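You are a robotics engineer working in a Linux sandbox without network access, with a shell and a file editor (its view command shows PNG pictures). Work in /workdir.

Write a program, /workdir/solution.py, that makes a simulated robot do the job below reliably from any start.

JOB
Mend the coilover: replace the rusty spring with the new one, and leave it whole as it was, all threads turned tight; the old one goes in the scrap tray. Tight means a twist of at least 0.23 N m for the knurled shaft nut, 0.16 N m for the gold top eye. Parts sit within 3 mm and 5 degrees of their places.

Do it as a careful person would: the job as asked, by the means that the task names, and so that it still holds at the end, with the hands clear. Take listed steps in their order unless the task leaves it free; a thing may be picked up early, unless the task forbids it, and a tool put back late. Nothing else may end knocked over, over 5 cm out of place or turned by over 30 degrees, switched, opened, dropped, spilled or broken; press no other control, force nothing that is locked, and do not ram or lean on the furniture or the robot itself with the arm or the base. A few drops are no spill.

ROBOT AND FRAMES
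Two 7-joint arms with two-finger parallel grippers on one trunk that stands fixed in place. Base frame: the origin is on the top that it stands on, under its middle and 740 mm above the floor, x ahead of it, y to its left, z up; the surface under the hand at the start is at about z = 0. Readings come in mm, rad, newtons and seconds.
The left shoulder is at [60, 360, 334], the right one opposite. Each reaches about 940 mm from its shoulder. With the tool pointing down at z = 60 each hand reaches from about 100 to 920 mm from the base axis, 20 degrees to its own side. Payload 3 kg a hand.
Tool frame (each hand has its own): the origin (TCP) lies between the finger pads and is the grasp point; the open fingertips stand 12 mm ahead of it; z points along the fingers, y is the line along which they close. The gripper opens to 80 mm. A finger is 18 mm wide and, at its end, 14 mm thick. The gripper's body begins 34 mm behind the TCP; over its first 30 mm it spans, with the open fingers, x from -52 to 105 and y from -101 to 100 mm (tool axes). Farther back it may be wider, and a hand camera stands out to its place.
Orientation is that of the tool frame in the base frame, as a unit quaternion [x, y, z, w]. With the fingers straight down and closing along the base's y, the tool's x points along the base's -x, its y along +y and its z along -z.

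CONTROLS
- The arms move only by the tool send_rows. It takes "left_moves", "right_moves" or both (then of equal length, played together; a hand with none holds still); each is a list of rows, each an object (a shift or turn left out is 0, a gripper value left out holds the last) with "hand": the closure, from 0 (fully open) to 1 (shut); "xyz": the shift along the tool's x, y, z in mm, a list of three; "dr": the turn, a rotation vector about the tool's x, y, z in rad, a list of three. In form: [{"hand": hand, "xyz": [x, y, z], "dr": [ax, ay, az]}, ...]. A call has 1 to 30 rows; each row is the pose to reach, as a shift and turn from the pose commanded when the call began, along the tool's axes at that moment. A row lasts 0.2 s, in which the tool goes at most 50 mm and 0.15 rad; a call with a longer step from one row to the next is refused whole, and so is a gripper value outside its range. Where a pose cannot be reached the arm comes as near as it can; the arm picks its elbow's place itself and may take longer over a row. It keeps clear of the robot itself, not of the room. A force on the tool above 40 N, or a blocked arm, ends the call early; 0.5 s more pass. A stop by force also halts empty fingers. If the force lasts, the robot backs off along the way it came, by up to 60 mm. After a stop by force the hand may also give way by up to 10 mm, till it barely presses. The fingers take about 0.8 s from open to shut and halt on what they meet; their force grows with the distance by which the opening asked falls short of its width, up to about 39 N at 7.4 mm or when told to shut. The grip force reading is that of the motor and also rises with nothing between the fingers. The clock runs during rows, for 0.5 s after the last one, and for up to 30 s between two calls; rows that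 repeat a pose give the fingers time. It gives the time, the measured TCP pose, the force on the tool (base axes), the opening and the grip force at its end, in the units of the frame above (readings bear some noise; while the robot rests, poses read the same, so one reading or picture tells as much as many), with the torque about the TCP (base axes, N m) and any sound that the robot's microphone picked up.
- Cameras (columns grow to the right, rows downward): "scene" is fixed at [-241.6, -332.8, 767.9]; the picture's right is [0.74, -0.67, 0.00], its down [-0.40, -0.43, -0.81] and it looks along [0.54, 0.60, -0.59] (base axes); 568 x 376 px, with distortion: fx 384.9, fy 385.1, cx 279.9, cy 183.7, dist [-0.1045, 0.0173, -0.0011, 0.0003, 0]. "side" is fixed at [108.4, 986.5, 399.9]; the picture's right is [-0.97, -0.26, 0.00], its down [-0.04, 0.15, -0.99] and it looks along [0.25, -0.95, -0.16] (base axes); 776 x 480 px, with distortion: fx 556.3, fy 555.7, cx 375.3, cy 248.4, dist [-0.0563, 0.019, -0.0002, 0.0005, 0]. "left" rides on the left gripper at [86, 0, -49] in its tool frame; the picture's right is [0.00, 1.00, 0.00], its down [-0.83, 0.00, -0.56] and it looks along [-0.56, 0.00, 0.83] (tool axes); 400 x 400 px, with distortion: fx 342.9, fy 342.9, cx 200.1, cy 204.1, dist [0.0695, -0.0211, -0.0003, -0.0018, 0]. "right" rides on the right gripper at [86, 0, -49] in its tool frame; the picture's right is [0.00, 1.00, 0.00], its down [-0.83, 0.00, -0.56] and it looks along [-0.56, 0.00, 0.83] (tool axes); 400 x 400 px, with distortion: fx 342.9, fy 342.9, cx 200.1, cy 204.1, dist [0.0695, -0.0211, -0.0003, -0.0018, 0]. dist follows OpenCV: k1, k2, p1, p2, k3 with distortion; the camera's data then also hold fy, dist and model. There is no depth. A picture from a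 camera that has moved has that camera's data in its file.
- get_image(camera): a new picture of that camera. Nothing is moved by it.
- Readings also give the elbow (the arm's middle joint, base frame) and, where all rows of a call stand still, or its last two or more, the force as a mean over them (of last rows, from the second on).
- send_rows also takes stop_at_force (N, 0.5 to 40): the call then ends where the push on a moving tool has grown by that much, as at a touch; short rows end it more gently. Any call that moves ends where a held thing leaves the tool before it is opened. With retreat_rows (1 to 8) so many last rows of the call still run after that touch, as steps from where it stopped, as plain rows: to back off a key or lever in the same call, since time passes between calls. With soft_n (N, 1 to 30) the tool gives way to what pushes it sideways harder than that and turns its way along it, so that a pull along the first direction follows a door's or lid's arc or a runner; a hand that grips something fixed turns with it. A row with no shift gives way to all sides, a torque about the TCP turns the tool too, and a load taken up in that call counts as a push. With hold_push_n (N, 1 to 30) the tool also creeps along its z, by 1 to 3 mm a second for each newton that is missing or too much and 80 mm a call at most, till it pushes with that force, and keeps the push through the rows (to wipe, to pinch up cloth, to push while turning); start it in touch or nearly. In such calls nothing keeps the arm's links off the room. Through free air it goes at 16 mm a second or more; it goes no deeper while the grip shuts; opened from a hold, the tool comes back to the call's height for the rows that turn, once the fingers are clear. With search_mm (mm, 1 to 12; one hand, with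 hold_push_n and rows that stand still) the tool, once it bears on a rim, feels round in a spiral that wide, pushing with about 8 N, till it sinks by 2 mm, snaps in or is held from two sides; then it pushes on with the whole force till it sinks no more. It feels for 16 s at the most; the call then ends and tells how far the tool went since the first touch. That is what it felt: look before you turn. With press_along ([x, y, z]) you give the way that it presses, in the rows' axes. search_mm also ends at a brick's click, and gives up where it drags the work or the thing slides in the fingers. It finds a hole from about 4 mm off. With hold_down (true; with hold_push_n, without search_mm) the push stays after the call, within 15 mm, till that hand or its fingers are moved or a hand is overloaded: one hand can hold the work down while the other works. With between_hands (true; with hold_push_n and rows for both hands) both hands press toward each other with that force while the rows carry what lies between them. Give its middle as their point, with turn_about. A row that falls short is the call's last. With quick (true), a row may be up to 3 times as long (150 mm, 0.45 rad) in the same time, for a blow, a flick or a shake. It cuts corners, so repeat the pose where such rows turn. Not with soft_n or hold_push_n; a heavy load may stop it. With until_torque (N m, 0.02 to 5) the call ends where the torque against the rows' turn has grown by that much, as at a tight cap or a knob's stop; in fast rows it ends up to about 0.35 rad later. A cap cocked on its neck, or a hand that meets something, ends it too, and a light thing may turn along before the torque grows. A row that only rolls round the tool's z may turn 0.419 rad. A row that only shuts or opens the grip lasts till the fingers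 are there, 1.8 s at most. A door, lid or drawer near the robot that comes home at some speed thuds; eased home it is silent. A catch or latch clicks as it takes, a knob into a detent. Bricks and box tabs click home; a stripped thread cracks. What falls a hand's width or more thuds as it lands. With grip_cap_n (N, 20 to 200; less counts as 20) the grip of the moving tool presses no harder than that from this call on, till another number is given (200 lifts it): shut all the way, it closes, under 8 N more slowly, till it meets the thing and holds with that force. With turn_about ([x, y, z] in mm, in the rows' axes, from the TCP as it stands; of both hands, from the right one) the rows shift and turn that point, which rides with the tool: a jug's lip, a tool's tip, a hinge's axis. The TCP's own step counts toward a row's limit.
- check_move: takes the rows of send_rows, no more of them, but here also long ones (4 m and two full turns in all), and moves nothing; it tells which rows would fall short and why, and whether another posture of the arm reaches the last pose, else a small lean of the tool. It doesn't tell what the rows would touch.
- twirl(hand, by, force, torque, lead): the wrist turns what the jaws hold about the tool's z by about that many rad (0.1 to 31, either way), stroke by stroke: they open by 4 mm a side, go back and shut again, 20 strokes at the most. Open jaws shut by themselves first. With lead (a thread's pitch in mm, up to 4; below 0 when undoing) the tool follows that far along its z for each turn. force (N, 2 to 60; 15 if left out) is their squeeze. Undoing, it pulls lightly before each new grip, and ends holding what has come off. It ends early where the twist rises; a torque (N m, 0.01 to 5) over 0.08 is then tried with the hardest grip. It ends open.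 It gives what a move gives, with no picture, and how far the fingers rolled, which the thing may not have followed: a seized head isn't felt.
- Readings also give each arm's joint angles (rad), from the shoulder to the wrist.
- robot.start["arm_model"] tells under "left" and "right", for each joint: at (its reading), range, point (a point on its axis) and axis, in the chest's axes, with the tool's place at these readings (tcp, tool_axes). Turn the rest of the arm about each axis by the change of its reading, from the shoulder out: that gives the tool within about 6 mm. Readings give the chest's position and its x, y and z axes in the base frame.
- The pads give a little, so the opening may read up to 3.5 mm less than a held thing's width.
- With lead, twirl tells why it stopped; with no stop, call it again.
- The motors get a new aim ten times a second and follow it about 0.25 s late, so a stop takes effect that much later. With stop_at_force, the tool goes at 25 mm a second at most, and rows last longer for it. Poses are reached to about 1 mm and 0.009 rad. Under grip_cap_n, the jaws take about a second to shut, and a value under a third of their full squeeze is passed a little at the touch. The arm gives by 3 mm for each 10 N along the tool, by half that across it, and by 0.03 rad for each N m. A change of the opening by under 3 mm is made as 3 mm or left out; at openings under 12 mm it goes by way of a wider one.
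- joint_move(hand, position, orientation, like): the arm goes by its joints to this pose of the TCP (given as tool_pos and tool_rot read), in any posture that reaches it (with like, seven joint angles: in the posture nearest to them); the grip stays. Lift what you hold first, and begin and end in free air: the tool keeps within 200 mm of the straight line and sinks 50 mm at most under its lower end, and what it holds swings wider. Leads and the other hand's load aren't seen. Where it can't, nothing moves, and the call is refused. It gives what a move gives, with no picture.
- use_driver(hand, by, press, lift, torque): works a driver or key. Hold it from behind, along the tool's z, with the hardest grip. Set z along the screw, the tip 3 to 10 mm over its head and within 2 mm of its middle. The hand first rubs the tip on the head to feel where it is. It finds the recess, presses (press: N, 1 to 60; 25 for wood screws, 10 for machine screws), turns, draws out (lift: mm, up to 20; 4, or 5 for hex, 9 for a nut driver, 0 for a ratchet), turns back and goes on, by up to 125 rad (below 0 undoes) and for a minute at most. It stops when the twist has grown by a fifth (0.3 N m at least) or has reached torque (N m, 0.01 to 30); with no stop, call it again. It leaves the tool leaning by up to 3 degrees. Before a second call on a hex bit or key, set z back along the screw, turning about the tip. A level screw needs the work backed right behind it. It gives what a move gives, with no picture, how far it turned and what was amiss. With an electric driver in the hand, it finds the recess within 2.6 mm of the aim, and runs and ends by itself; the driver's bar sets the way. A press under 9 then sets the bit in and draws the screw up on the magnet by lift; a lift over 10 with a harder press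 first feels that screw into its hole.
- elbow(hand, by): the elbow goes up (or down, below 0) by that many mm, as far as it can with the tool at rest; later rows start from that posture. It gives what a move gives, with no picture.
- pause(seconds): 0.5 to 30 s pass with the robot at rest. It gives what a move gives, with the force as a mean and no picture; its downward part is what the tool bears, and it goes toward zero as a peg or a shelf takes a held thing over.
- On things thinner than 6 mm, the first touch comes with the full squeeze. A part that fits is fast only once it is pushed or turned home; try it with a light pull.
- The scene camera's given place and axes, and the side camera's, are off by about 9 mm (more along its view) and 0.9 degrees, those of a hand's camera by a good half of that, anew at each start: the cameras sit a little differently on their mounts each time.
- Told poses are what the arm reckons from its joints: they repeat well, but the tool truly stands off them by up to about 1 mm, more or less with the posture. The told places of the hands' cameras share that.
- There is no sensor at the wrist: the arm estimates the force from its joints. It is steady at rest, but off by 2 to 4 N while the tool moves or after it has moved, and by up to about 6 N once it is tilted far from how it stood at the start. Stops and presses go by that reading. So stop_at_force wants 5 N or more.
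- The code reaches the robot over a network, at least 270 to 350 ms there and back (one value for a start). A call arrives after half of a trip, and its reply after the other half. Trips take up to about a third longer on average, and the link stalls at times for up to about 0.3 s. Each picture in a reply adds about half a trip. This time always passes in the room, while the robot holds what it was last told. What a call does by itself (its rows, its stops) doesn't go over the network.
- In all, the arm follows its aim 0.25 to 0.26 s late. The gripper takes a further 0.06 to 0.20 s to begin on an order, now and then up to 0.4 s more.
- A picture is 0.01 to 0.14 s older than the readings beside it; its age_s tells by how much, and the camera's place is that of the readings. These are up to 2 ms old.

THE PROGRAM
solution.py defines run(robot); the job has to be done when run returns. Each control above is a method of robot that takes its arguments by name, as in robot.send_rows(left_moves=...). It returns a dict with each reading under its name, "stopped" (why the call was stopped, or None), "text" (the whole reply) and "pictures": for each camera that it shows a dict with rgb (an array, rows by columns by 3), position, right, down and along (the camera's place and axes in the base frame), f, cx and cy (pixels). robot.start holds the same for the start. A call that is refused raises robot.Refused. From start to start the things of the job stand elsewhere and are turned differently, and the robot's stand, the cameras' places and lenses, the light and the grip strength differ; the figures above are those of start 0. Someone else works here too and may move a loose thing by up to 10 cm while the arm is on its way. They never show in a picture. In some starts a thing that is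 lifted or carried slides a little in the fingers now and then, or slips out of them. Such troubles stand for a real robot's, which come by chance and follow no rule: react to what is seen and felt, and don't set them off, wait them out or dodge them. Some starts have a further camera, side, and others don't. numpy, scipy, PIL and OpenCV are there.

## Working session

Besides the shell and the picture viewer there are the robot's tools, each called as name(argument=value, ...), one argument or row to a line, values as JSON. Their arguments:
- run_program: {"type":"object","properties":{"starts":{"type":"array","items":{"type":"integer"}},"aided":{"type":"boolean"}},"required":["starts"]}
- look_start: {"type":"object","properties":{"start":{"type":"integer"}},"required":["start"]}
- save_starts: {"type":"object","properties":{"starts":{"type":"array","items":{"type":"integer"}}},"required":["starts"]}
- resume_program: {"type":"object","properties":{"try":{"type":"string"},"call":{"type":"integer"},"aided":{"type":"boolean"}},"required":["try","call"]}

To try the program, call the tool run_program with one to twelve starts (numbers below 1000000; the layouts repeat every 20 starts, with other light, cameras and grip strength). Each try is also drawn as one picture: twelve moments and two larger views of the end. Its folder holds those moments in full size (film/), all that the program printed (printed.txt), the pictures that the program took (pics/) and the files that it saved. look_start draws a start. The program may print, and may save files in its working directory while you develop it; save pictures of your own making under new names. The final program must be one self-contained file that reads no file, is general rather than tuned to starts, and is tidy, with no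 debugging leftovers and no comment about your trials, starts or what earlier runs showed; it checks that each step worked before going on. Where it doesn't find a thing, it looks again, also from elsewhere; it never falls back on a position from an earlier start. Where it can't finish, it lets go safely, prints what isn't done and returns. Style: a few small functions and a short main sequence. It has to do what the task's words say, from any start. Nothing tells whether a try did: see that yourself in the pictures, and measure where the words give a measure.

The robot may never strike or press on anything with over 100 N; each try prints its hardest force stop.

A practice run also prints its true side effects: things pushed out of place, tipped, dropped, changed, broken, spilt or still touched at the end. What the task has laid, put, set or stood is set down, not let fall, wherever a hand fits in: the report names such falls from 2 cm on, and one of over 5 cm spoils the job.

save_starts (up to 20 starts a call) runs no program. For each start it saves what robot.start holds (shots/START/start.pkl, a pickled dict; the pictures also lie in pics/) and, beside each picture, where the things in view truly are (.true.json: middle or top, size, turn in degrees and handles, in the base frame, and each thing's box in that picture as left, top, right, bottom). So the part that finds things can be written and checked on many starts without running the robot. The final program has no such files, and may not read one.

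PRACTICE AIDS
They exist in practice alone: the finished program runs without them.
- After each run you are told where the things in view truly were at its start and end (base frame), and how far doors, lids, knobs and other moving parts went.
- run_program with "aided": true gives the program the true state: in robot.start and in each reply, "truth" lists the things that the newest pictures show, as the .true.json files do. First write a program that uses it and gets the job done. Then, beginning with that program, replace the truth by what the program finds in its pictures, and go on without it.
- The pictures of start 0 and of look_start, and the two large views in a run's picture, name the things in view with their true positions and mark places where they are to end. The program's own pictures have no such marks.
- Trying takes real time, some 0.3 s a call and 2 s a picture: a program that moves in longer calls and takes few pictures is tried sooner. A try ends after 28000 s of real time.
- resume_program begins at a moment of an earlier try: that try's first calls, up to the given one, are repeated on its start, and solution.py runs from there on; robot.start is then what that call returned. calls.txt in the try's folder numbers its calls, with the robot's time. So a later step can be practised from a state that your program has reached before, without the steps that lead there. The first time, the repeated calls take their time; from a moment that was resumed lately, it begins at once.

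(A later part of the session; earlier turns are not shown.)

```bash
cd /workdir && cat src/a_parts.py src/b_view.py
```

```text
"""Mends the coilover.

The right arm takes the parts off one by one, parks them, swaps the spring and builds up again.
Discs, nut and eye are held from above. Springs and coupler sit too deep on the shaft for that: they
are held from the side and wait on the upright main spring (the "tower"), where the hand fits.
Every part is looked at before it is taken and after it is put; one that fell is found and stood up.
Lengths are in mm and in the base frame; yaw, tilt, lean and heading are in degrees.
"""
from collections import namedtuple

import cv2
import numpy as np
from scipy.optimize import least_squares
from scipy.spatial.transform import Rotation

# level: height of the part's middle on the damper; hold, side_hold: how far over its middle it is gripped.
Part = namedtuple('Part', 'name colour radius bore height level hold side_hold pitch turns')
EYE = Part('gold top eye', 'gold', 15, 0, 40, 223, 7.5, 9, 1.25, 4)
NUT = Part('knurled shaft nut', 'grey', 15, 5.4, 10, 197, 8.5, 0, 1.5, 6)
PERCH = Part('black top perch', 'black', 26, 5.4, 12, 186, 8, 0, 0, 0)
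WASHER = Part('bronze thrust washer', 'bronze', 21, 5.4, 8, 176, 10, 0, 0, 0)
SEAT = Part('white spring seat', 'white', 27, 5.4, 12, 166, 12, 0, 0, 0)
MAIN = Part('yellow main spring', 'gold', 28, 21, 80, 124, 32, 30, 0, 0)
COUPLER = Part('red spring coupler', 'red', 28, 15.5, 16, 80, 9, 5, 0, 0)
RUSTY = Part('rusty spring', 'rust', 25.5, 19.5, 26, 63, 7, 13, 0, 0)
NEW = Part('new spring', 'blue', 25.5, 19.5, 26, 63, 7, 13, 0, 0)
ON_TOWER = {MAIN: (None, 40), COUPLER: (MAIN, 84), RUSTY: (COUPLER, 101), NEW: (COUPLER, 101)}

# Least and greatest hue, saturation and brightness, with the table's grey at brightness 1.
COLOURS = {'red': ((-20, .45, .15), (12, 1, 9)), 'rust': ((13, .4, .15), (32, 1, 1.1)), 'bronze': ((20, .4, .3), (36, 1, 9)),
           'gold': ((35, .45, .2), (60, 1, 9)), 'green': ((75, .1, .1), (185, 1, .8)), 'blue': ((200, .4, .15), (245, 1, 9)),
           'black': ((-60, 0, 0), (300, .4, .55)), 'grey': ((-60, 0, .3), (300, .25, 9)), 'white': ((-60, 0, 1.08), (300, .3, 9))}

TABLE, TABLE_SPAN = (330, 100, 0), (330, 560, 0)
SHAFT_TOP = 208
TRAVEL_HEIGHT, SWING_HEIGHT = 275, 360
UP = np.array([0., 0., 1.])
SIDE_POSTURE = [0.9, 0.3, 0.0, 2.4, 2.4, 1.15, 0.3]
REST_POSTURE = [0.8, -0.5, -1.3, 1.7, -0.45, 1.55, 0.0]

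# The columns of rot are the thing's own axes: z runs through a bore, x along the eye's ring or the tray.
Pose = namedtuple('Pose', 'middle rot')


class Retry(Exception):
    """A step went wrong in a way that a new look and another go may mend."""


class GiveUp(Exception):
    """The job cannot be finished."""


def attitude(heading, tilt=0, roll=0):
    """A thing's axes, with its top tilted towards the heading."""
    return Rotation.from_euler('ZYZ', [heading, tilt, roll], degrees=True).as_matrix()


def frame(yaw, tilt=0):
    """Tool axes with the camera on the yaw side and the fingers tilted from the vertical that way."""
    return attitude(yaw, -tilt) * [1, -1, -1]


def tilt_of(axis):
    return np.degrees(np.arccos(np.clip(axis[2], -1, 1)))


def heading_of(direction):
    return np.degrees(np.arctan2(direction[1], direction[0]))


def place(pose, points):
    return pose.middle + np.asarray(points) @ pose.rot.T


def apart(a, b):
    return np.hypot(a[0] - b[0], a[1] - b[1])


def sideways(rot):
    return tilt_of(-rot[:, 2]) > 58


def extent(part, rot, direction):
    """How far the part reaches from its middle in that direction."""
    x, y, z = abs(direction @ rot)
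    if part is EYE:
        return max(np.hypot(x, z) * 15 + y * 7, np.hypot(x, y) * 8 + z * 20)
    return np.hypot(x, y) * part.radius + z * part.height / 2


TOP, SIDE = frame(270), frame(90, 72)


class View:
    """A hand camera's picture, with the error of its mount (shift and turn, in its own axes) taken out."""

    def __init__(self, picture, error):
        self.picture, self.masks = picture, {}
        self.mount(error)
        rgb = cv2.GaussianBlur(picture['rgb'].astype(np.float32), (0, 0), BLUR) + 2
        pixels = rgb[:300].reshape(-1, 3)
        greyish = np.ptp(pixels, axis=1) < 0.3 * pixels.max(axis=1)
        self.rgb = rgb / np.median(pixels[greyish] if greyish.any() else pixels, axis=0)
        self.hsv = cv2.cvtColor(self.rgb, cv2.COLOR_RGB2HSV)
        self.hsv[..., 0] = (self.hsv[..., 0] + 60) % 360 - 60
        self.rgb[305:, :125] = self.rgb[305:, 275:] = np.nan  # the fingers

    def mount(self, error):
        axes = np.column_stack([self.picture[name] for name in ('right', 'down', 'along')])
        self.origin = self.picture['position'] + axes @ error[:3]
        self.axes = axes @ Rotation.from_rotvec(error[3:]).as_matrix()

    def project(self, points):
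        local = (points - self.origin) @ self.axes
        x, y = (local[..., k] / np.maximum(local[..., 2], 1) for k in (0, 1))
        k1, k2, p1, p2, _ = self.picture.get('dist', np.zeros(5))
        rr = np.minimum(x * x + y * y, 1.5)
        gain = 1 + k1 * rr + k2 * rr * rr
        x, y = x * gain + 2 * p1 * x * y + p2 * (rr + 2 * x * x), y * gain + p1 * (rr + 2 * y * y) + 2 * p2 * x * y
        focal = self.picture['f'], self.picture.get('fy', self.picture['f'])
        return np.stack([x, y], -1) * focal + (self.picture['cx'], self.picture['cy'])

    def sample(self, points, colour=None):
        """The picture, or the share of that colour, at a 2-D array of points in space; NaN where out of sight."""
        if colour and colour not in self.masks:
            self.masks[colour] = cv2.inRange(self.hsv, *COLOURS[colour]) / np.float32(255) + 0 * self.rgb[..., 0]
        return cv2.remap(self.masks[colour] if colour else self.rgb, self.project(points).astype(np.float32), None,
                         cv2.INTER_LINEAR, borderValue=(np.nan,) * 3)


# Each edge is a point, the way out of the material and the normals of the two faces that meet there.
# The points of the halo lie beside the thing and should not have its colour.
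Shape = namedtuple('Shape', 'colour edges halo', defaults=[None])


def circle(radius, height, facing, count=32, bore=False):
    out = np.array([attitude(angle)[:, 0] for angle in np.arange(count) * 360 / count])
    face = np.tile(facing * UP, (count, 1))
    return np.stack([radius * out + height * UP, -out if bore else out, face, face if bore else out], 1)


def rectangle(length, width, height):
    return np.array([(out * a / 2 + np.cross(UP, out) * t * b + height * UP, out, UP, out)
                     for out, a, b in zip([attitude(90 * k)[:, 0] for k in range(4)], (length, width) * 2, (width, length) * 2)
                     for t in np.linspace(-0.45, 0.45, 9)])


def turned(edges, rot, shift):
    return edges @ rot.T + np.outer([1, 0, 0, 0], shift)


def shape_of(part):
    half = part.height / 2
    if part is EYE:
        ring = np.vstack([circle(15, 7 * end, end) for end in (1, -1)])
        return Shape(part.colour, np.vstack([turned(ring, attitude(90, 90), 5 * UP), circle(11, -half, -1, 24)]))
    edges = []
    for end in (1, -1):
        spigot = part is COUPLER or (part is SEAT and end < 0)
        edges += [circle(part.radius, end * (half - 4 * spigot), end), circle(part.bore, end * half, end, 16, bore=True)]
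    return Shape(part.colour, np.vstack(edges))


def leaflet_shape():
    """The lower part of the leaning board, about the middle of its front edge."""
    slope = attitude(0, -63)
    edges, halo = (turned(rectangle(200 + more, 420 + more, 0)[9:], slope, 100 * slope[:, 0]) for more in (0, 70))
    return Shape('white', edges, halo[:, 0])


PLATE, TRAY = Shape('green', rectangle(90, 120, 8)), Shape('red', rectangle(140, 110, 28))


def mean_seen(values, least):
    values = np.hstack(values)
    return np.nansum(values, axis=1) / np.maximum(np.isfinite(values).sum(axis=1), least)


def rate(views, shape, middles, rots, gap):
    """How well (0 to 1) the shape's edges show in the views, with its colour inside, at each of the poses."""
    point, out, face, wall = (shape.edges[:, k] @ np.swapaxes(rots, -1, -2) for k in range(4))
    point = point + middles[:, None]
    steps, tones = [], []
    for view in views:
        sight = view.origin - point
        seen = np.where(np.maximum((sight * face).sum(-1), (sight * wall).sum(-1)) > 0, 1, np.nan)
        inner, outer = view.sample(point - gap * out), view.sample(point + gap * out)
        step = np.tanh(CONTRAST * np.linalg.norm(inner - outer, axis=2))
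        tones.append(seen * view.sample(point - max(gap, 2) * out, shape.colour))
        steps.append(step * (0.3 + 0.7 * tones[-1]))
    least = 0.5 * len(shape.edges)
    score = mean_seen(steps, least) * np.minimum(1, 0.15 + 1.5 * mean_seen(tones, least))
    if shape.halo is not None:
        halo = shape.halo @ np.swapaxes(rots, -1, -2) + middles[:, None]
        score *= 1 - mean_seen([view.sample(halo, shape.colour) for view in views], 9)
    return score


CONTRAST, BLUR = 2, 1.3


def lattice(middle, spans, step):
    lines = [np.arange(-(span // step), span // step + 1) * step for span in spans]
    return middle + np.stack(np.meshgrid(*lines), -1).reshape(-1, 3)


def scan(views, shape, middles, rots, gap):
    """The best of the attitudes at each of the middles: their scores and poses, the best first."""
    scores = np.array([np.concatenate([rate(views, shape, chunk, rot, gap) for chunk in
                                       np.array_split(middles, len(middles) // 2000 + 1)]) for rot in rots])
    return [(scores[:, k].max(), Pose(middles[k], rots[scores[:, k].argmax()])) for k in np.argsort(-scores.max(axis=0))[:300]]


def refine(views, shape, pose, shift, turn, finest):
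    """Tries poses ever closer round the best, first by that shift and turn along and about x, y and z; gives (score, pose)."""
    random, (middle, rot) = np.random.default_rng(0), pose
    for shrink in 0.8 ** np.arange(14):
        shifts, turns = random.normal(size=(2, 200, 3)) * shrink * np.array([shift, np.radians(turn)])[:, None]
        gap = max(finest, 0.6 * shrink * max(shift))
        best = np.argsort(rate(views, shape, middle + shifts, Rotation.from_rotvec(turns).as_matrix() @ rot, gap))[-8:]
        middle, rot = middle + shifts[best].mean(axis=0), Rotation.from_rotvec(turns[best].mean(axis=0)).as_matrix() @ rot
    return rate(views, shape, middle[None], rot, 1.5 * finest)[0], Pose(middle, rot)
```

```bash
cd /workdir && cat src/c_arm.py src/d_bench.py
```

```text
class Arm:
    """One arm: its readings, its moves and a model of its joints."""

    def __init__(self, robot, side):
        self.robot, self.side, self.reply = robot, side, robot.start
        self.model = {key: np.array(value) for key, value in robot.start['arm_model'][side].items()}
        self.chest = np.array(robot.start['chest position'])
        self.shoulder = self.model['point'][0] + self.chest
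        self.camera_error, self.resting = np.zeros(6), False

    def read(self, name):
        return np.array(self.reply[f'{self.side}_{name}'], float)

    pos = property(lambda self: self.read('tool_pos'))
    rot = property(lambda self: Rotation.from_quat(self.read('tool_rot')).as_matrix())
    width = property(lambda self: float(self.read('width')))

    def view(self):
        return View(self.robot.get_image(camera=self.side)['pictures'][self.side], self.camera_error)

    def send(self, rows, **options):
        """Plays the rows; tells whether they were stopped early."""
        self.reply = self.robot.send_rows(**{f'{self.side}_moves': rows}, **options)
        if 'left the tool' in (self.reply['stopped'] or ''):
            raise Retry('it slipped out of the fingers')
        return bool(self.reply['stopped'])

    def move(self, pos, rot=None, step=35, touch=None):
        """Goes straight to a pose; with touch (N), tells whether something stopped it on the way."""
        shift = self.rot.T @ (pos - self.pos)
        turn = np.zeros(3) if rot is None else Rotation.from_matrix(self.rot.T @ rot).as_rotvec()
        low, high = self.model['range'][6]
        if abs(turn[2]) > 1.2 and not low < self.read('joint angles')[6] + turn[2] < high:
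            turn *= 1 - 2 * np.pi / np.linalg.norm(turn)
        count = int(max(np.linalg.norm(shift) / step, np.linalg.norm(turn) / 0.13)) + 1
        rows = [dict(xyz=list(shift * k / count), dr=list(turn * k / count)) for k in range(1, min(count, 30) + 1)]
        stopped = self.send(rows, **({'stop_at_force': touch} if touch else {}))
        if count > 30 and not stopped:
            return self.move(pos, rot, step, touch)
        if not (touch and stopped) and np.linalg.norm(pos - self.pos) > 6:
            raise Retry(f'the {self.side} arm fell short')
        return stopped

    def rise(self, height):
        if self.pos[2] < height - 2:
            self.move(np.r_[self.pos[:2], height])

    def travel(self, pos, rot, height=TRAVEL_HEIGHT):
        """Goes up, across and down."""
        self.rise(height)
        self.move(np.r_[pos[:2], max(height, pos[2])], rot)
        if pos[2] < height:
            self.move(pos, rot)

    def reach(self, pos, rot):
        """Brings the empty hand to a pose; if it has to turn far, by way of a fresh posture high above."""
        turn = Rotation.from_matrix(self.rot.T @ rot).magnitude()
        if turn < 0.9 and sideways(rot) == sideways(self.rot) and not self.resting:
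            return self.move(pos, rot) if apart(pos, self.pos) < 25 else self.travel(pos, rot)
        above = np.r_[pos[:2], max(pos[2], SWING_HEIGHT)]
        joints = self.solve(above, rot)
        if joints is None:
            raise Retry(f'the {self.side} arm cannot get there')
        self.swing(above, rot, joints)
        self.move(pos, rot)

    def swing(self, pos, rot, joints):
        self.rise(SWING_HEIGHT)
        self.reply = self.robot.joint_move(hand=self.side, position=list(pos), like=list(joints),
                                           orientation=list(Rotation.from_matrix(rot).as_quat()))
        self.resting = False

    def rest(self):
        """Folds the arm away, with the shoulder's narrow side to the table."""
        if not self.resting:
            self.swing(*self.skeleton(REST_POSTURE)[:2], REST_POSTURE)
        self.resting = True

    def roll(self, angle, pitch=0, **options):
        """Turns about the tool's z, following a thread of that pitch."""
        steps = np.linspace(0, angle, int(abs(angle) / 0.35) + 2)[1:]
        return self.send([dict(dr=[0, 0, a], xyz=[0, 0, a * pitch / (2 * np.pi)]) for a in steps], **options)

    def open(self, width=80):
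        self.send([dict(hand=max(0, 1 - width / 80))])

    def close(self):
        self.send([dict(hand=1)])

    def skeleton(self, joints):
        """Tool position and axes, and a point on each joint's axis with its direction."""
        axes = self.model['axis'] / np.linalg.norm(self.model['axis'], axis=1, keepdims=True)
        turns = Rotation.from_rotvec(axes * (joints - self.model['at'])[:, None]).as_matrix()
        rot, shift, points, directions = np.eye(3), self.chest, [], []
        for point, axis, turn in zip(self.model['point'], axes, turns):
            points.append(rot @ point + shift)
            directions.append(rot @ axis)
            rot, shift = rot @ turn, shift + rot @ (point - turn @ point)
        return rot @ self.model['tcp'] + shift, rot @ self.model['tool_axes'].T, np.array(points), np.array(directions)

    def solve(self, pos, rot):
        """Joint angles for a pose, elbow up and off the joints' limits, or None."""
        mirror = self.model['axis'][0, 2]
        bearing = mirror * np.arctan2(*(pos - self.shoulder)[1::-1])
        last = (bearing - mirror * np.arctan2(-rot[0, 1], rot[1, 1]) + 1.25 * np.pi) % (2 * np.pi) - 1.25 * np.pi
        joints = np.array(SIDE_POSTURE if sideways(rot) else [bearing, 0.3, 0, 2.1, 0, 0.75, last])
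        for _ in range(40):
            tcp, axes, points, directions = self.skeleton(joints)
            error = np.r_[(pos - tcp) / 300, Rotation.from_matrix(rot @ axes.T).as_rotvec()]
            if np.linalg.norm(error) < 0.003:
                return joints
            jacobian = np.vstack([np.cross(directions, tcp - points).T / 300, directions.T])
            change = jacobian.T @ np.linalg.solve(jacobian @ jacobian.T + 1e-3 * np.eye(6), error)
            joints = np.clip(joints + change * min(1, 0.4 / abs(change).max()), *(self.model['range'] + [0.08, -0.08]).T)
        return None

    def balls(self, pos, rot, opening=80, joints=None):
        """Balls (x, y, z, radius) that fill the hand and, given the joint angles, the forearm."""
        fingers = [(0, side * (opening / 2 + out), z, radius) for side in (-1, 1)
                   for out, z, radius in ((7, 3, 9), (12, -12, 10), (20, -26, 12))]
        body = [(x, y, z, 20) for x in (-32, 12) for y in range(-81, 82, 27) for z in (-54, -80)]
        balls = np.array(fingers + body + [(55, 0, -58, 22), (83, 0, -58, 22), (0, 0, -130, 48), (0, 0, -190, 52)], float)
        balls[:, :3] = balls[:, :3] @ rot.T + pos
        if joints is None:
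            return balls
        points = self.skeleton(joints)[2]
        return np.vstack([balls, np.c_[np.linspace(points[5], points[3], 6), np.full(6, 72)]])


def clearance(balls, posts):
    """Least gap between balls (x, y, z, radius) and upright posts (x, y, radius, height)."""
    balls, posts = np.asarray(balls, float)[:, None], np.asarray(posts, float)
    beside = np.hypot(balls[..., 0] - posts[:, 0], balls[..., 1] - posts[:, 1]) - posts[:, 2]
    return (np.maximum(beside, balls[..., 2] - posts[:, 3]) - balls[..., 3]).min()


def opening_for(part):
    return 46 if part is EYE else min(80, 2 * part.radius + 22)


def frames(*tilts):
    """Tool axes all round at these tilts, the easiest first."""
    return [frame(270 + turn, tilt) for tilt in tilts for turn in sorted(range(-180, 180, 15), key=abs)]


class Bench:
    """What stands where on the table, and where there is room."""

    def __init__(self, axis, tray, leaflet):
        self.axis, self.tray, self.leaflet = axis, tray, leaflet
        self.tower = self.tower_side = self.side_room = None
        self.poses = {part: Pose(axis + part.level * UP, 270, False)
                      for part in (EYE, NUT, PERCH, WASHER, SEAT, MAIN, COUPLER, RUSTY)}

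    def on_damper(self, pose):
        return apart(pose.foot, self.axis) < 10 and pose.foot[2] > 40

    def in_tray(self, pose):
        along, across = (abs((pose.foot - self.tray.foot) @ towards(self.tray.heading + turn)) for turn in (0, 90))
        return along < 50 and across < 35 and pose.foot[2] < 10

    def tower_top(self, part):
        """Where the part's foot goes on the tower."""
        below, height = ON_TOWER[part]
        return np.r_[(self.poses[below].foot if below else self.tower)[:2], height]

    def on_tower(self, part, pose):
        return not pose.lying and apart(pose.foot, self.tower) < 12 and abs(pose.foot[2] - ON_TOWER[part][1]) < 5

    def posts(self, without=None):
        """Everything in the way, as upright posts: robot, damper, tray, leaflet, wall and loose parts."""
        x, y, _ = self.axis
        posts = [(0, 0, 42, 900), (60, 360, 98, 450), (60, -360, 98, 450)]
        posts += [(x, y, 6, SHAFT_TOP), (x, y, 16, 130), (x, y, 30, 50)] + [(x, y - dy, 15, 42) for dy in (40, 55, 72)]
        posts += [(x + dx, y + dy, 23, 12) for dx in (-26, 26) for dy in (-42, 0, 42)]
        rim = [(u, v) for u in np.linspace(-67, 67, 12) for v in np.linspace(-52, 52, 10) if abs(u) > 66 or abs(v) > 51]
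        posts += [(*place(self.tray, [u, v, 0])[:2], 6, 28) for u, v in rim]
        board = [(*place(self.leaflet, [u, v, 0])[:2], 14, min(265, 2 * u))
                 for u in (10, 30, 50, 70, 90, 115, 145, 180) for v in np.linspace(-205, 205, 21)]
        posts += board + [(max(board)[0] + 9020, 0, 9000, 2000)]
        for part, pose in self.poses.items():
            if part is not without:
                reach = np.hypot(part.radius, part.height / 2) if pose.lying else part.radius
                posts.append((*pose.foot[:2], reach, pose.foot[2] + (2 * part.radius if pose.lying else part.height)))
        return np.array(posts)

    def room(self, arm, pos, rot, opening, posts, wanted):
        """Whether the arm reaches the pose, and comes down to it with that much clearance."""
        if clearance(arm.balls(pos, rot, opening), posts) < wanted:
            return False
        joints = arm.solve(pos, rot)
        return (joints is not None and clearance(arm.balls(pos, rot, opening, joints), posts) >= wanted
                and arm.solve(np.r_[pos[:2], SWING_HEIGHT], rot) is not None)

    def spots(self, posts, radius):
        """Bare spots of the table in front of the robot, the nearest to the damper first."""
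        grid = [np.array([x, y, 0.]) for x in range(140, 620, 20) for y in range(-380, 320, 20)]
        grid.sort(key=lambda spot: apart(spot, self.axis))
        return (spot for spot in grid if apart(spot, self.tray.foot) > 60 and clearance([(*spot[:2], 0, radius)], posts) > 0)

    @staticmethod
    def side_poses(spot, rot):
        """The lowest poses of the hand as it looks at and grips a spring there from the side."""
        return [(point(MAIN, spot, rot), rot) for point in (grasp_point, look_point)]

    def plan_tower(self, arm):
        """Picks the tower's spot: open from the side and from above, and out of the way of the other work."""
        def balls(poses):
            return np.vstack([arm.balls(pos, rot, 80, arm.solve(pos, rot)) for pos, rot in poses])

        posts, at_damper = self.posts(), balls(self.side_poses(self.axis, SIDE))
        for wanted in (20, 12, 4):
            for spot in self.spots(posts, 60):
                if (min(apart(spot, self.poses[NEW].foot), apart(spot, self.tray.foot)) < 105 + wanted
                        or clearance(at_damper, [(*spot[:2], 28, 115)]) < wanted):
                    continue
                for rot in (frame(yaw, 72) for yaw in (90, 75, 105, 60, 120)):
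                    if all(self.room(arm, *pose, 80, posts, wanted) for pose in self.side_poses(spot, rot)):
                        self.tower, self.tower_side = spot, rot
                        self.side_room = np.vstack([at_damper, balls(self.side_poses(spot, rot))])
                        return
        raise GiveUp('there is no room to stand the main spring')

    def free_spot(self, part, grips):
        """A spot where the part can wait, open to each of the grips (arm, choice of tool axes)."""
        posts = self.posts(without=part)
        reserved = np.vstack([posts, (*self.tower[:2], 40, 1)])
        for wanted in (18, 10, 4):
            for spot in self.spots(reserved, part.radius + wanted + 15):
                if (clearance(self.side_room, [(*spot[:2], part.radius, part.height)]) > min(wanted, 15)
                        and all(any(self.room(arm, spot + part.hold * UP, rot, opening_for(part), posts, wanted)
                                    for rot in choice) for arm, choice in grips)):
                    return spot
        raise GiveUp(f'there is no room for the {part.name}')

    def grip_at(self, part, pos, arms, choice):
        """The first arm and tool axes that leave good room round the part there, else the tightest fit."""
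        posts = self.posts(without=part)
        for wanted in (16, 7, 0, -7):
            for arm in arms:
                for rot in choice:
                    if self.room(arm, pos, rot, opening_for(part), posts, wanted):
                        return arm, rot
        return None, None
```

```bash
cd /workdir && cat src/e_job.py
```

```text
class Job:
    """The steps of the repair."""

    def __init__(self, robot):
        self.right, self.left = Arm(robot, 'right'), Arm(robot, 'left')
        self.arm, self.bench, self.side_axis, self.tight = self.right, None, None, set()

    def use(self, arm):
        """Sends the other arm out of the way."""
        (self.left if arm is self.right else self.right).rest()
        self.arm = arm

    def overview(self, x=280):
        """Pictures of the whole table from high above."""
        self.use(self.right)
        views = []
        for y in (-230, 0, 230):
            self.right.reach(np.array([x, y, 480.]), frame(180, 22))
            views.append(self.right.view())
        return views

    def survey(self):
        """Finds damper, tray, leaflet and new spring, and plans where to work."""
        views = []
        for x in (280, 220, 340):
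            views += self.overview(x)
            found = [fit(views, PLATE, lattice(TABLE, TABLE_SPAN, 8), [0], 8, 3),
                     fit(views, TRAY, lattice(TABLE, TABLE_SPAN, 12), np.arange(0, 180, 20), 12, 3),
                     fit(views, leaflet_shape(), lattice([480, 200, 0], (160, 320, 0), 8), np.arange(-24, 25, 3), 8, 3),
                     fit(views, shape_of(NEW), lattice(TABLE, TABLE_SPAN, 5), [0], 5, 2)]
            if min(score for score, _, _ in found) > 0.35:
                break
        else:
            raise GiveUp('damper, tray, leaflet and new spring are not all in sight')
        plate, tray, leaflet, spring = (Pose(foot, heading, False) for _, foot, heading in found)
        self.bench = Bench(self.calibrate(plate.foot), tray, leaflet)
        self.bench.poses[NEW] = spring
        self.bench.plan_tower(self.right)

    def calibrate(self, axis):
        """Looks at the perch from all round: that gives the error of the camera's mount, and the damper's axis."""
        arm, views, rim = self.right, [], shape_of(PERCH)
        for yaw, x, y, z in ((180, 0, 45, 340), (180, 0, 0, 270), (360, 0, 0, 270), (360, 0, -45, 340),
                             (270, -25, -35, 285), (270, -25, 35, 285), (270, 20, 0, 270), (270, 0, 0, 270)):
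            arm.travel(axis + z * UP - frame(yaw) @ [x, y, 0], frame(yaw), 0)
            views.append(arm.view())

        def misses(guess):
            for view in views:
                view.mount(guess[:6])
            seen = [view.project(np.r_[guess[6:], PERCH.level]) for view in views]
            return np.r_[np.ravel(seen - pixels), guess[:3] / 5, guess[3:6] / 0.01]

        for span in (24, 4):
            feet = lattice(axis + PERCH.level * UP, (span, span, 0), 2)
            pixels = np.array([view.project(fit([view], rim, feet, [0], 2, 0.5)[1]) for view in views])
            best = least_squares(misses, np.r_[np.zeros(6), axis[:2]], loss='soft_l1').x
            residue, axis = np.median(abs(misses(best))), np.r_[best[6:], 0]
        if residue > 1.5:
            raise GiveUp('the top of the coilover cannot be made out')
        arm.camera_error = best[:6]
        return axis

    def grip_for(self, part, pose, goal):
        """The arm and the tool axes with which to take the part from its pose towards the goal."""
        bench = self.bench
        if bench.on_damper(pose):
            return self.right, SIDE if part.side_hold else TOP
        if goal == 'damper' and part.side_hold and bench.on_tower(part, pose):
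            return self.right, bench.tower_side
        if part is EYE:
            choice = [frame(pose.heading + turn, tilt) for tilt in (0, 20, 35) for turn in (0, 180)]
        else:
            choice = frames(0, 20, 35)
        arm, rot = bench.grip_at(part, pose.foot + part.hold * UP, (self.right, self.left), choice)
        if arm is None:
            raise GiveUp(f'the {part.name} is out of reach')
        return arm, rot

    def find(self, part, goal):
        """Looks at the part from where it can be gripped; gives its pose and the tool axes for that."""
        guess = self.bench.poses[part]
        for _ in range(5):
            arm, rot = self.grip_for(part, guess, goal)
            self.use(arm)
            arm.reach(look_point(part, guess.foot, rot), rot)
            pose = self.measure(part, guess)
            if pose and np.linalg.norm(pose.foot - guess.foot) < 10 and pose.lying == guess.lying:
                self.bench.poses[part] = pose
                return pose, rot
            guess = self.bench.poses[part] = pose or self.search(part)
        raise GiveUp(f'the {part.name} cannot be found')

    def arrived(self, part, pose, goal):
        bench = self.bench
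        if pose.lying:
            return False
        if goal == 'damper':
            return (np.linalg.norm(pose.foot - bench.axis - part.level * UP) < 3.5
                    and (not part.pitch or part in self.tight))
        if goal == 'tray':
            return bench.in_tray(pose)
        return bench.on_tower(part, pose) if goal == 'tower' else pose.foot[2] < 5 and not bench.in_tray(pose)

    def bring(self, part, goal):
        """Gets the part to the 'damper', the 'tower', the 'tray' or the 'table', and sees it there."""
        for _ in range(12):
            try:
                pose, rot = self.find(part, goal)
                if self.arrived(part, pose, goal):
                    return
                foot, put_rot = self.destination(part, rot, goal)
                self.pick(part, pose, rot)
                self.put(part, foot, put_rot)
            except Retry as trouble:
                print(f'{part.name}: {trouble}')
                self.let_go(part)
        raise GiveUp(f'the {part.name} did not get to the {goal}')

    def destination(self, part, rot, goal):
        """Where this grip can take the part: to its goal, or else to a place on the way."""
        bench, arm = self.bench, self.arm
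        tilt = round(np.degrees(np.arccos(min(1, -rot[2, 2]))))
        if sideways(rot):
            return (bench.axis + part.level * UP, SIDE) if goal == 'damper' else (bench.tower_top(part), bench.tower_side)
        if arm is self.right and goal == 'damper' and not part.side_hold and tilt == 0:
            return bench.axis + part.level * UP, TOP
        if arm is self.right and part.side_hold:
            foot = bench.tray.foot + 4 * UP if goal == 'tray' else bench.tower_top(part)
            choice = frames(tilt, 20) if goal == 'tray' else frames(tilt)
            put_rot = bench.grip_at(part, foot + part.hold * UP, [arm], choice)[1]
            if put_rot is not None:
                return foot, put_rot
        level = [TOP] if part is EYE else frames(0)
        choice = level if arm is self.right and tilt == 0 else frames(tilt)
        foot = bench.free_spot(part, [(arm, choice), (self.right, level)])
        return foot, bench.grip_at(part, foot + part.hold * UP, [arm], choice)[1]

    def pick(self, part, pose, rot):
        arm, mounted = self.arm, self.bench.on_damper(pose)
        if mounted and part is COUPLER:
            self.side_axis = pose.foot * (1 - UP)
        foot = np.r_[self.bench.axis[:2], pose.foot[2]] if mounted and not sideways(rot) else pose.foot
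        grasp = grasp_point(part, foot, rot)
        arm.open(opening_for(part))
        arm.move(np.r_[grasp[:2], arm.pos[2]], rot)
        if arm.move(grasp, rot, step=5, touch=8) and arm.pos[2] > grasp[2] + 2:
            raise Retry('something is in the way of the fingers')
        arm.close()
        if not self.holding(part):
            raise Retry('the fingers missed it')
        if mounted:
            if part.pitch:
                self.unscrew(part)
            arm.send([dict(xyz=list(arm.rot.T @ (rise * UP))) for rise in np.arange(6, SHAFT_TOP + 16 - foot[2], 6)])

    def holding(self, part):
        return abs(self.arm.width - (14 if part is EYE else 2 * part.radius - 1.5)) < 4

    def put(self, part, foot, rot):
        arm, bench = self.arm, self.bench
        mounting = bench.on_damper(Pose(foot, 0, False))
        target = grasp_point(part, np.r_[self.side_axis[:2], foot[2]] if mounting and sideways(rot) else foot, rot)
        hold = target[2] - foot[2]
        bench.poses[part] = Pose(foot, np.degrees(np.arctan2(rot[1, 0], rot[0, 0])), False)
        self.tight.discard(part)
        arm.travel(np.r_[target[:2], hold + (SHAFT_TOP + 10 if mounting else foot[2] + 30)], rot,
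                   max(TRAVEL_HEIGHT, SHAFT_TOP + 20 + hold))
        if mounting:
            self.slide_on(part, target + part.pitch * part.turns * UP)
            if part.pitch:
                self.screw_on(part)
        elif not arm.move(target - 6 * UP, step=3, touch=6):
            raise Retry('nothing bears it there')
        arm.open(opening_for(part))

    def slide_on(self, part, target):
        """Lowers the held part over the shaft, feeling for the hole if it lands on the tip."""
        arm = self.arm
        arm.move(target - 4 * UP, step=3, touch=6)
        if arm.pos[2] > target[2] + 2.5 and part.bore:
            arm.send([{}] * 3, hold_push_n=8, search_mm=5, press_along=list(arm.rot.T @ -UP))
            arm.move(np.r_[arm.pos[:2], target[2] - 4], step=3, touch=6)
        if arm.pos[2] > target[2] + 4:
            raise Retry('it sticks on the shaft')

    def regrip(self, part, yaw, undone):
        """Takes a new hold on a threaded part that is undone by that many rad."""
        arm = self.arm
        arm.open(opening_for(part) - 6)
        arm.roll(np.radians(np.degrees(np.arctan2(arm.rot[1, 0], arm.rot[0, 0]) - np.pi / 2) % 360 + 90 - yaw))
        lift = part.pitch * np.clip(undone / (2 * np.pi), 0, part.turns)
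        arm.move(self.bench.axis + (part.level + part.hold + lift) * UP, frame(yaw))
        arm.close()

    def lifts(self):
        """Pulls lightly on what is held: whether it comes along."""
        before = self.arm.pos[2]
        self.arm.send([dict(xyz=[0, 0, -3])])
        if self.arm.pos[2] > before + 1.5:
            return True
        self.arm.send([dict(xyz=[0, 0, 3])])
        return False

    def unscrew(self, part):
        self.arm.roll(-np.pi / 2, part.pitch)
        for stroke in range(2 * part.turns + 10):
            if self.lifts():
                return
            self.regrip(part, 180, (stroke + 0.5) * np.pi)
            self.arm.roll(-np.pi, part.pitch)
        raise GiveUp(f'the {part.name} does not come off')

    def screw_on(self, part):
        arm = self.arm
        arm.roll(np.pi / 2, part.pitch)
        if self.lifts():
            raise Retry('the thread did not catch')
        undone = (part.turns - 0.25) * 2 * np.pi
        while undone > 0.41:
            self.regrip(part, 360, undone)
            angle = min(np.pi, undone - 0.4)
            undone = 0 if arm.roll(angle, part.pitch, until_torque=0.6) else undone - angle
        self.tighten(part)
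        self.tight.add(part)

    def tighten(self, part):
        arm = self.arm
        for k in range(24):
            arm.roll(0.07)
            print('      tighten', part.name[:9], k, 'yaw %.0f' % (np.degrees(np.arctan2(arm.rot[1, 0], arm.rot[0, 0])) % 360), 'Mz', arm.read('moment')[2], 'w', arm.width, [t['yaw'] for t in arm.reply.get('truth', []) if t['name'] == part.name], arm.reply.get('sound', ''))
            if part is EYE and arm.width > 16:
                return

    def let_go(self, part):
        """After a mishap: puts down what is still held, opens and rises."""
        arm = self.arm
        if self.holding(part) and arm.read('gripper_force') > 10:
            arm.rise(max(TRAVEL_HEIGHT, SHAFT_TOP + 20 + part.hold))
            self.put(part, *self.destination(part, arm.rot, 'tower' if part.side_hold else 'table'))
        arm.open(opening_for(part))
        arm.rise(arm.pos[2] + 40)


def run(robot):
    job = Job(robot)
    try:
        job.survey()
        for part in (EYE, NUT, PERCH, WASHER, SEAT):
            job.bring(part, 'table')
        for part in (MAIN, COUPLER, RUSTY):
            job.bring(part, 'tower')
        job.bring(RUSTY, 'tray')
        for part in (NEW, COUPLER, MAIN, SEAT, WASHER, PERCH, NUT, EYE):
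            job.bring(part, 'damper')
        print('The coilover is mended.')
    except GiveUp as reason:
        print(f'Not done: {reason}.')
    job.arm.open()
    job.arm.rise(SWING_HEIGHT)
```

```bash
cd /workdir && for f in dev/tv.py dev/t_calib.py dev/vis.py dev/aid0.py dev/aid1.py dev/trace.py dev/t_show.py dev/t_survey.py dev/t_plan.py build.sh; do echo "#### $f"; cat $f; done; sed -n 60,91p src_v1/a_parts.py; nproc; free -g
```

```text
#### dev/tv.py
from vis import *
import json, warnings
warnings.simplefilter('ignore')
exec(src('a_parts', 'b_view'))
np.set_printoptions(precision=1, suppress=True, linewidth=220)
PARTS = {p.name: p for p in (EYE, NUT, PERCH, WASHER, SEAT, MAIN, COUPLER, RUSTY, NEW)}
def layout(i):
    T = {}
    for f in glob.glob(f'/workdir/shots/{i}/pics/*.true.json'):
        for t in json.load(open(f))['things']: T.setdefault(t['name'], t)
    return T
def draw(v, items, k=1.0, half=None):
    im = np.clip(v.picture['rgb'][..., ::-1] * (115 / np.median(v.picture['rgb'])), 0, 255).astype(np.uint8)
    im = cv2.resize(im, None, fx=k, fy=k, interpolation=cv2.INTER_CUBIC)
    for sh, pose in items:
        e = turned(sh.edges, pose.rot, pose.middle); s = v.origin - e[:, 0]
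        for q in v.project(e[np.maximum((s * e[:, 2]).sum(1), (s * e[:, 3]).sum(1)) > 0, 0]): cv2.circle(im, tuple(int(round(((c + .5) * k - .5) * 8)) for c in q), 6, (0, 255, 0), -1, cv2.LINE_AA, 3)
    if half:
        c = np.clip(v.project(items[0][1].middle) * k, half, 400 * k - half).astype(int); im = im[c[1] - half:c[1] + half, c[0] - half:c[0] + half].copy()
    return im
def sheet(ims, cols):
    while len(ims) % cols: ims.append(np.zeros_like(ims[0]))
    cv2.imwrite('/workdir/m.png', np.vstack([np.hstack(ims[k:k + cols]) for k in range(0, len(ims), cols)]))
def calib(V, ax, fixed=False):
    sh = shape_of(PERCH); axis = ax
    def misses(g):
        for v in V: v.mount(g[:6])
        off = [(np.r_[g[6:], PERCH.level] - v.origin) @ v.axes - q for v, q in zip(V, seen)]
        return np.r_[np.ravel([d - 0.95 * q * (d @ q) / (q @ q) for d, q in zip(off, seen)]), g[:3] / 15, g[3:6] / 0.03, (g[6:] - ax[:2]) * (3 if fixed else 0)]
    for span in ((24, 24, 9), (3, 3, 3)):
        M = lattice(axis + PERCH.level * UP, span, 3)
        seen = [(refine([v], sh, scan([v], sh, M, [np.eye(3)], 2)[0][1], (1.5, 1.5, 2), (0, 0, 0), FINE)[1].middle - v.origin) @ v.axes for v in V]
        r = least_squares(misses, np.r_[np.zeros(6), axis[:2]], loss='soft_l1', f_scale=0.4); axis = np.r_[r.x[6:], 0]
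    return r.x, misses(r.x)[:3 * len(V)]
FINE = 0.8
#### dev/t_calib.py
from tv import *
import tv
for arg in sys.argv[1:]:
  tv.CONTRAST, tv.BLUR, tv.FINE = map(float, arg.split(',')); E = []; R = []; Z = []; D = {}
  for run in sorted(glob.glob('../runs/024_start20*')):
    T = layout(int(run.split('start')[1]) % 20); ax = np.r_[T['gold top eye']['centre'][:2], 0.]
    V = [View(l['pic'], np.zeros(6)) for l in looks(run, 'survey')[-8:]]
    x, res = calib(V, ax); E.append(x[6:] - ax[:2]); R.append(res.std()); Z.append(x[2])
    Ls = looks(run, 'look'); done = set()
    for a, b in list(zip(Ls[::2], Ls[1::2]))[:22]:
        n = a['tag'][5:]; t = a['truth'].get(n)
        if not t or t['tilt'] > 2 or (n, t['centre'][2]) in done: continue
        done.add((n, t['centre'][2])); W = [View(l['pic'], x[:6]) for l in (a, b)]; c = np.array(t['centre'])
        s, p = refine(W, shape_of(PARTS[n]), Pose(c, attitude(t['yaw'])), (1.5, 1.5, 0), (0, 0, 0), tv.FINE)
        s2, p2 = refine(W, shape_of(PARTS[n]), p, (1, 1, 2), (0, 0, 0), tv.FINE)
        xx = a['rot'][:, 0] * [1, 1, 0]; xx /= np.linalg.norm(xx)
        D.setdefault((n[:9], int(c[2])), []).append([10 * s, (p.middle - c) @ xx, (p.middle - c) @ a['rot'][:, 1], (p2.middle - c)[2]])
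  print(arg, *E, 'rms %.2f' % np.sqrt(np.mean(np.square(E))), 'res %.2f' % np.mean(R), 'z', np.array(Z))
  for k, d in sorted(D.items()):
      if len(d) > 3: print('   ', k, len(d), 'min', np.min(d, 0)[:1], 'mean', np.mean(d, 0), 'sd', np.std(d, 0)[1:])
#### dev/vis.py
import pickle, glob, sys, time
def src(*names): return ''.join(open(f'/workdir/src/{n}.py').read() for n in names)
def looks(folder, tag=None):
    import cv2
    out = []
    with open(folder + '/looks.pkl', 'rb') as f:
        while True:
            try: d = pickle.load(f)
            except EOFError: return out
            if tag is None or d['tag'].startswith(tag):
                d['pic']['rgb'] = cv2.imdecode(d['pic']['rgb'], 1); out.append(d)
#### dev/aid0.py

import json, os, sys, pickle
np.set_printoptions(precision=1, suppress=True, linewidth=200)
sys.stdout = open('log.txt', 'w', buffering=1)
TRUTH = {}; TAG = ['survey']
def _view(arm):
    r = arm.robot.get_image(camera=arm.side)
    T = {t['name']: t for t in r.get('truth', [])}; TRUTH.update(T)
    pic = dict(r['pictures'][arm.side]); pic['rgb'] = cv2.imencode('.png', pic['rgb'])[1]
    with open('looks.pkl', 'ab') as f: pickle.dump(dict(tag=TAG[0], pic=pic, truth=T, pos=arm.pos, rot=arm.rot, side=arm.side, width=arm.width, err=arm.camera_error, clock=arm.reply['clock']), f)
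    return View(r['pictures'][arm.side], arm.camera_error)
Arm.view = _view
def true_pose(part, T=None):
    t = (T or TRUTH).get(part.name)
    if t is None: return None
    z = t['foot_top_z'][0] + (1 if part is MAIN and t['tilt'] < 3 else 0)
    return Pose(np.r_[t['centre'][:2], z].astype(float), t['yaw'], 40 < t['tilt'] < 140)
def desc(rot): return '%d/%d' % (round(np.degrees(np.arctan2(-rot[0, 1], rot[1, 1])) + 180) % 360, round(np.degrees(np.arccos(min(1, -rot[2, 2])))))
#### dev/aid1.py

def a_measure(self, part, guess):
    TRUTH.pop(part.name, None); TAG[0] = 'look ' + part.name; arm = self.arm
    arm.view(); p = arm.pos; arm.move(p + 70 * UP); arm.view()
    return true_pose(part)
def a_search(self, part):
    TRUTH.pop(part.name, None); TAG[0] = 'search ' + part.name; self.overview()
    print('   searched', TRUTH.get(part.name))
    if part.name not in TRUTH: raise GiveUp('lost ' + part.name)
    return true_pose(part)
Job.measure, Job.search = a_measure, a_search
_pick = Job.pick
def a_pick(self, part, pose, rot):
    _pick(self, part, pose, rot)
    self.arm.rise(self.arm.pos[2] + 40); TAG[0] = 'held ' + part.name; self.arm.view()
Job.pick = a_pick
_slide = Job.slide_on
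def a_slide(self, part, target):
    TAG[0] = 'over ' + part.name; self.arm.view(); print('      over', self.arm.pos, [(t['centre'], t['tilt']) for t in [TRUTH.get(part.name)] if t]); return _slide(self, part, target)
Job.slide_on = a_slide
_bring = Job.bring; LOST = set()
def a_bring(self, part, goal):
    if part in LOST: return
    try: _bring(self, part, goal)
    except (GiveUp, Retry) as e:
        print('GAVE UP', part.name, e); LOST.add(part); self.bench.poses.pop(part, None); self.arm.open(); self.arm.rise(300)
Job.bring = a_bring
_gf = Job.grip_for
def a_gf(self, part, pose, goal):
    if pose.lying: raise GiveUp('lying %s' % (pose,))
    return _gf(self, part, pose, goal)
Job.grip_for = a_gf
#### dev/trace.py

def _wrap(cls, name, show):
    f = getattr(cls, name)
    def g(self, *a, **k):
        try: r = f(self, *a, **k)
        except Retry as e:
            show(self, a, 'RETRY %s' % e); raise
        show(self, a, r); return r
    setattr(cls, name, g)
def _tru(arm, part):
    return [(t['centre'], t['yaw'], t['tilt']) for t in arm.reply.get('truth', []) if t['name'] == part.name]
def _st(job): a = job.arm; return 't%d %s %s %s w%.1f g%.0f F%s' % (a.reply['clock'], a.side[0], a.pos, desc(a.rot), a.width, a.read('gripper_force'), a.read('wrist_force'))
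_wrap(Job, 'find', lambda j, a, r: print('find', a[0].name, a[1], r if isinstance(r, str) else (r[0].foot, round(r[0].heading), r[0].lying), _st(j)))
for _n in ('pick', 'put', 'slide_on', 'unscrew', 'let_go'):
    _wrap(Job, _n, lambda j, a, r, n=_n: print('  ', n, r or '', _st(j), _tru(j.arm, a[0])))
_send = Arm.send
def send(self, rows, **o):
    try: return _send(self, rows, **o)
    finally:
        st = self.reply['stopped']; snd = [l for l in self.reply['text'].split('\n') if 'sound' in l or 'heard' in l]
        if snd or (st and 'as much as was asked' not in st): print('      STOP t%d' % self.reply['clock'], self.pos, (st or '')[:110], snd)
Arm.send = send
_close = Arm.close
def close(self):
    p = self.pos; _close(self)
    if self.pos[2] > 150 and apart(p, self.pos) > 0.9: print('      close shift', self.pos - p, desc(self.rot))
Arm.close = close
_survey = Job.survey
def survey(self):
    _survey(self); b = self.bench
    print('survey', b.axis, 'true', TRUTH.get('gold top eye', {}).get('centre'), 'tray', b.tray, 'new', b.poses[NEW].foot, 'tower', b.tower, desc(b.tower_side), 'cam', self.right.camera_error[:3], np.degrees(self.right.camera_error[3:]), list(self.right.reply['pictures']))
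Job.survey = survey
_run = run
def run(robot):
    try: _run(robot)
    except Exception:
        import traceback; traceback.print_exc(file=sys.stdout); print('CRASH', file=sys.stderr)
#### dev/t_show.py
from vis import *
import cv2, numpy as np
def crop(l, box=(100, 100, 300, 300), k=1.6):
    im = l['pic']['rgb'][box[1]:box[3], box[0]:box[2], ::-1]
    im = np.clip(im * (125 / np.median(l['pic']['rgb'])), 0, 255).astype(np.uint8)
    im = cv2.resize(im, None, fx=k, fy=k, interpolation=cv2.INTER_CUBIC); cv2.putText(im, l['tag'][:28], (3, 12), 0, 0.42, (0, 255, 0), 1); return im
def sheet(ims, cols):
    while len(ims) % cols: ims.append(np.zeros_like(ims[0]))
    cv2.imwrite('/workdir/m.png', np.vstack([np.hstack(ims[k:k + cols]) for k in range(0, len(ims), cols)]))
if __name__ == '__main__':
    A = looks('../runs/021_start103', 'look')[::2]; B = looks('../runs/021_start5', 'look black')[::2]
    sheet([crop(l, (90, 90, 310, 310), 1.3) for l in A[:17] + B[1:2]], 6)
#### dev/t_survey.py
from vis import *
import json
exec(src('a_parts', 'b_view'))
np.set_printoptions(precision=1, suppress=True)
def layout(i):
    T={}
    for f in glob.glob(f'/workdir/shots/{i}/pics/*.true.json'):
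        for t in json.load(open(f))['things']: T.setdefault(t['name'],t)
    return T
def draw(v, items):
    im = v.picture['rgb'][..., ::-1].copy()
    for sh, foot, h in items:
        for rows, col in ((sh.edges, (0, 255, 0)), (sh.patches, (255, 0, 255))):
            for q in v.project(place(Pose(foot, h, 0), rows[:, 0])): cv2.circle(im, (int(round(q[0] * 8)), int(round(q[1] * 8))), 6, col, -1, cv2.LINE_AA, 3)
    return im
if __name__ == '__main__':
  ims = []
  for run in sys.argv[1:]:
    T = layout(int(run.split('start')[1]) % 20); t0 = time.time()
    V = [View(l['pic'], np.zeros(6)) for l in looks(run, 'survey')]
    table = lambda step: lattice([330, 50, 0], (300, 480, 0), step)
    pl = fit(V, PLATE, table(8), [0], 8, 3); tr = fit(V, TRAY, table(12), np.arange(0, 180, 20), 12, 3)
    lf = fit(V, leaflet_shape(), lattice([480, 200, 0], (160, 320, 0), 8), np.arange(-24, 25, 3), 8, 3)
    nw = fit(V, shape_of(NEW), table(5), [0], 5, 2)
    out = f"{run[-9:]} plate {pl[0]:.2f} {pl[1][:2] - T['gold top eye']['centre'][:2]} tray {tr[0]:.2f} {tr[1][:2] - T['scrap']['top'][:2]} {(tr[2] - T['scrap']['yaw'] + 90) % 180 - 90:.0f} new {nw[0]:.2f} {nw[1][:2] - T['new spring']['centre'][:2]} leaflet {lf[0]:.2f}"
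    if 'leaflet' in T: out += f" {(lf[1] + 96 * towards(lf[2]))[:2] - T['leaflet']['centre'][:2]} {lf[2] - 90 - T['leaflet']['yaw']:.0f}"
    print(out, '%.0fs' % (time.time() - t0))
    ims += [draw(v, [(PLATE, *pl[1:]), (TRAY, *tr[1:]), (leaflet_shape(), *lf[1:]), (shape_of(NEW), *nw[1:])]) for v in V[1:3]]
  ims = ims[:8]; cv2.imwrite('/workdir/m.png', np.vstack([np.hstack(ims[k:k + 4]) for k in range(0, len(ims) - 3, 4)]))
#### dev/t_plan.py
import sys, pickle, time, json
exec(open('/workdir/src/a_parts.py').read() + open('/workdir/src/c_arm.py').read() + open('/workdir/src/d_bench.py').read())
np.set_printoptions(precision=0, suppress=True)
class Rb: pass
def layout(i):
    T={}
    for c in ['scene','side','left','right']:
        try:
            for t in json.load(open(f'/workdir/shots/{i}/pics/000_{c}.true.json'))['things']: T.setdefault(t['name'],t)
        except FileNotFoundError: pass
    return T
def bench(i):
    T = layout(i); r = Rb(); r.start = pickle.load(open(f'/workdir/shots/{i}/start.pkl', 'rb'))
    ax = np.r_[T['gold top eye']['centre'][:2], 0]
    lf = T.get('leaflet', dict(centre=[ax[0] + 270, ax[1] + 100], yaw=-90)); h = lf['yaw'] + 90
    b = Bench(ax, Pose(np.r_[T['scrap']['top'][:2], 0], T['scrap']['yaw'], False), Pose(np.r_[lf['centre'][:2], 0] - 96 * towards(h), h, False))
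    b.poses[NEW] = Pose(np.r_[T['new spring']['centre'][:2], 0], 0, False)
    return b, Arm(r, 'right'), Arm(r, 'left')

def desc(rot): return '%d/%d' % (round(np.degrees(np.arctan2(-rot[0, 1], rot[1, 1])) + 180) % 360, round(np.degrees(np.arccos(min(1, -rot[2, 2])))))
if __name__ == '__main__':
  for i in range(20):
    t = time.time(); b, R, L = bench(i)
    try:
        b.plan_tower(R); out = []
        for p in (EYE, NUT, PERCH, WASHER, SEAT):
            s = b.free_spot(p, [(R, frames(0))]); b.poses[p] = Pose(s, 0, False); out.append((s - b.axis)[:2])
        b.poses[MAIN] = Pose(b.tower, 0, False); b.poses[COUPLER] = Pose(b.tower + 76 * UP, 0, False); del b.poses[RUSTY]
        g = []
        for p, pos, arms, fr in ((RUSTY, b.tray.foot + 24 * UP, [R], frames(0, 20)), (NEW, b.poses[NEW].foot + 20 * UP, [R, L], frames(0, 20, 35))):
            a, rot = b.grip_at(p, pos, arms, fr); g.append(a and (a.side, desc(rot), round(clearance(a.balls(pos, rot, 73, a.solve(pos, rot)), b.posts(p)))))
        print(i, b.axis[:2], 'tower', b.tower[:2], desc(b.tower_side), *out, g, '%.1fs' % (time.time() - t))
    except GiveUp as e: print(i, e)
#### build.sh
#!/bin/bash
cd /workdir; cat src/*.py "$@" > solution.py; python3 -m py_compile solution.py


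def place(pose, points):
    """Points of a thing's own frame (x along its heading), in the base frame."""
    return pose.foot + np.asarray(points) @ np.array([towards(pose.heading), towards(pose.heading + 90), UP])


def apart(a, b):
    return np.hypot(a[0] - b[0], a[1] - b[1])


def sideways(rot):
    return rot[2, 2] > -0.5


def grasp_point(part, foot, rot):
    """Where the TCP goes to hold the part; from the side it stays short, to keep the camera off the shaft."""
    return foot + (part.side_hold * UP - 4 * rot[:, 2] * (1 - UP) if sideways(rot) else part.hold * UP)


def look_point(part, foot, rot):
    """Where the TCP goes for the camera to see the part from close by."""
    return foot + (part.height + 15) * UP - 60 * rot[:, 2]


TOP, SIDE = frame(270), frame(90, 72)
2
               total        used        free      shared  buff/cache   available
Mem:               3           0           3           0           0           3
Swap:              0           0           0
```

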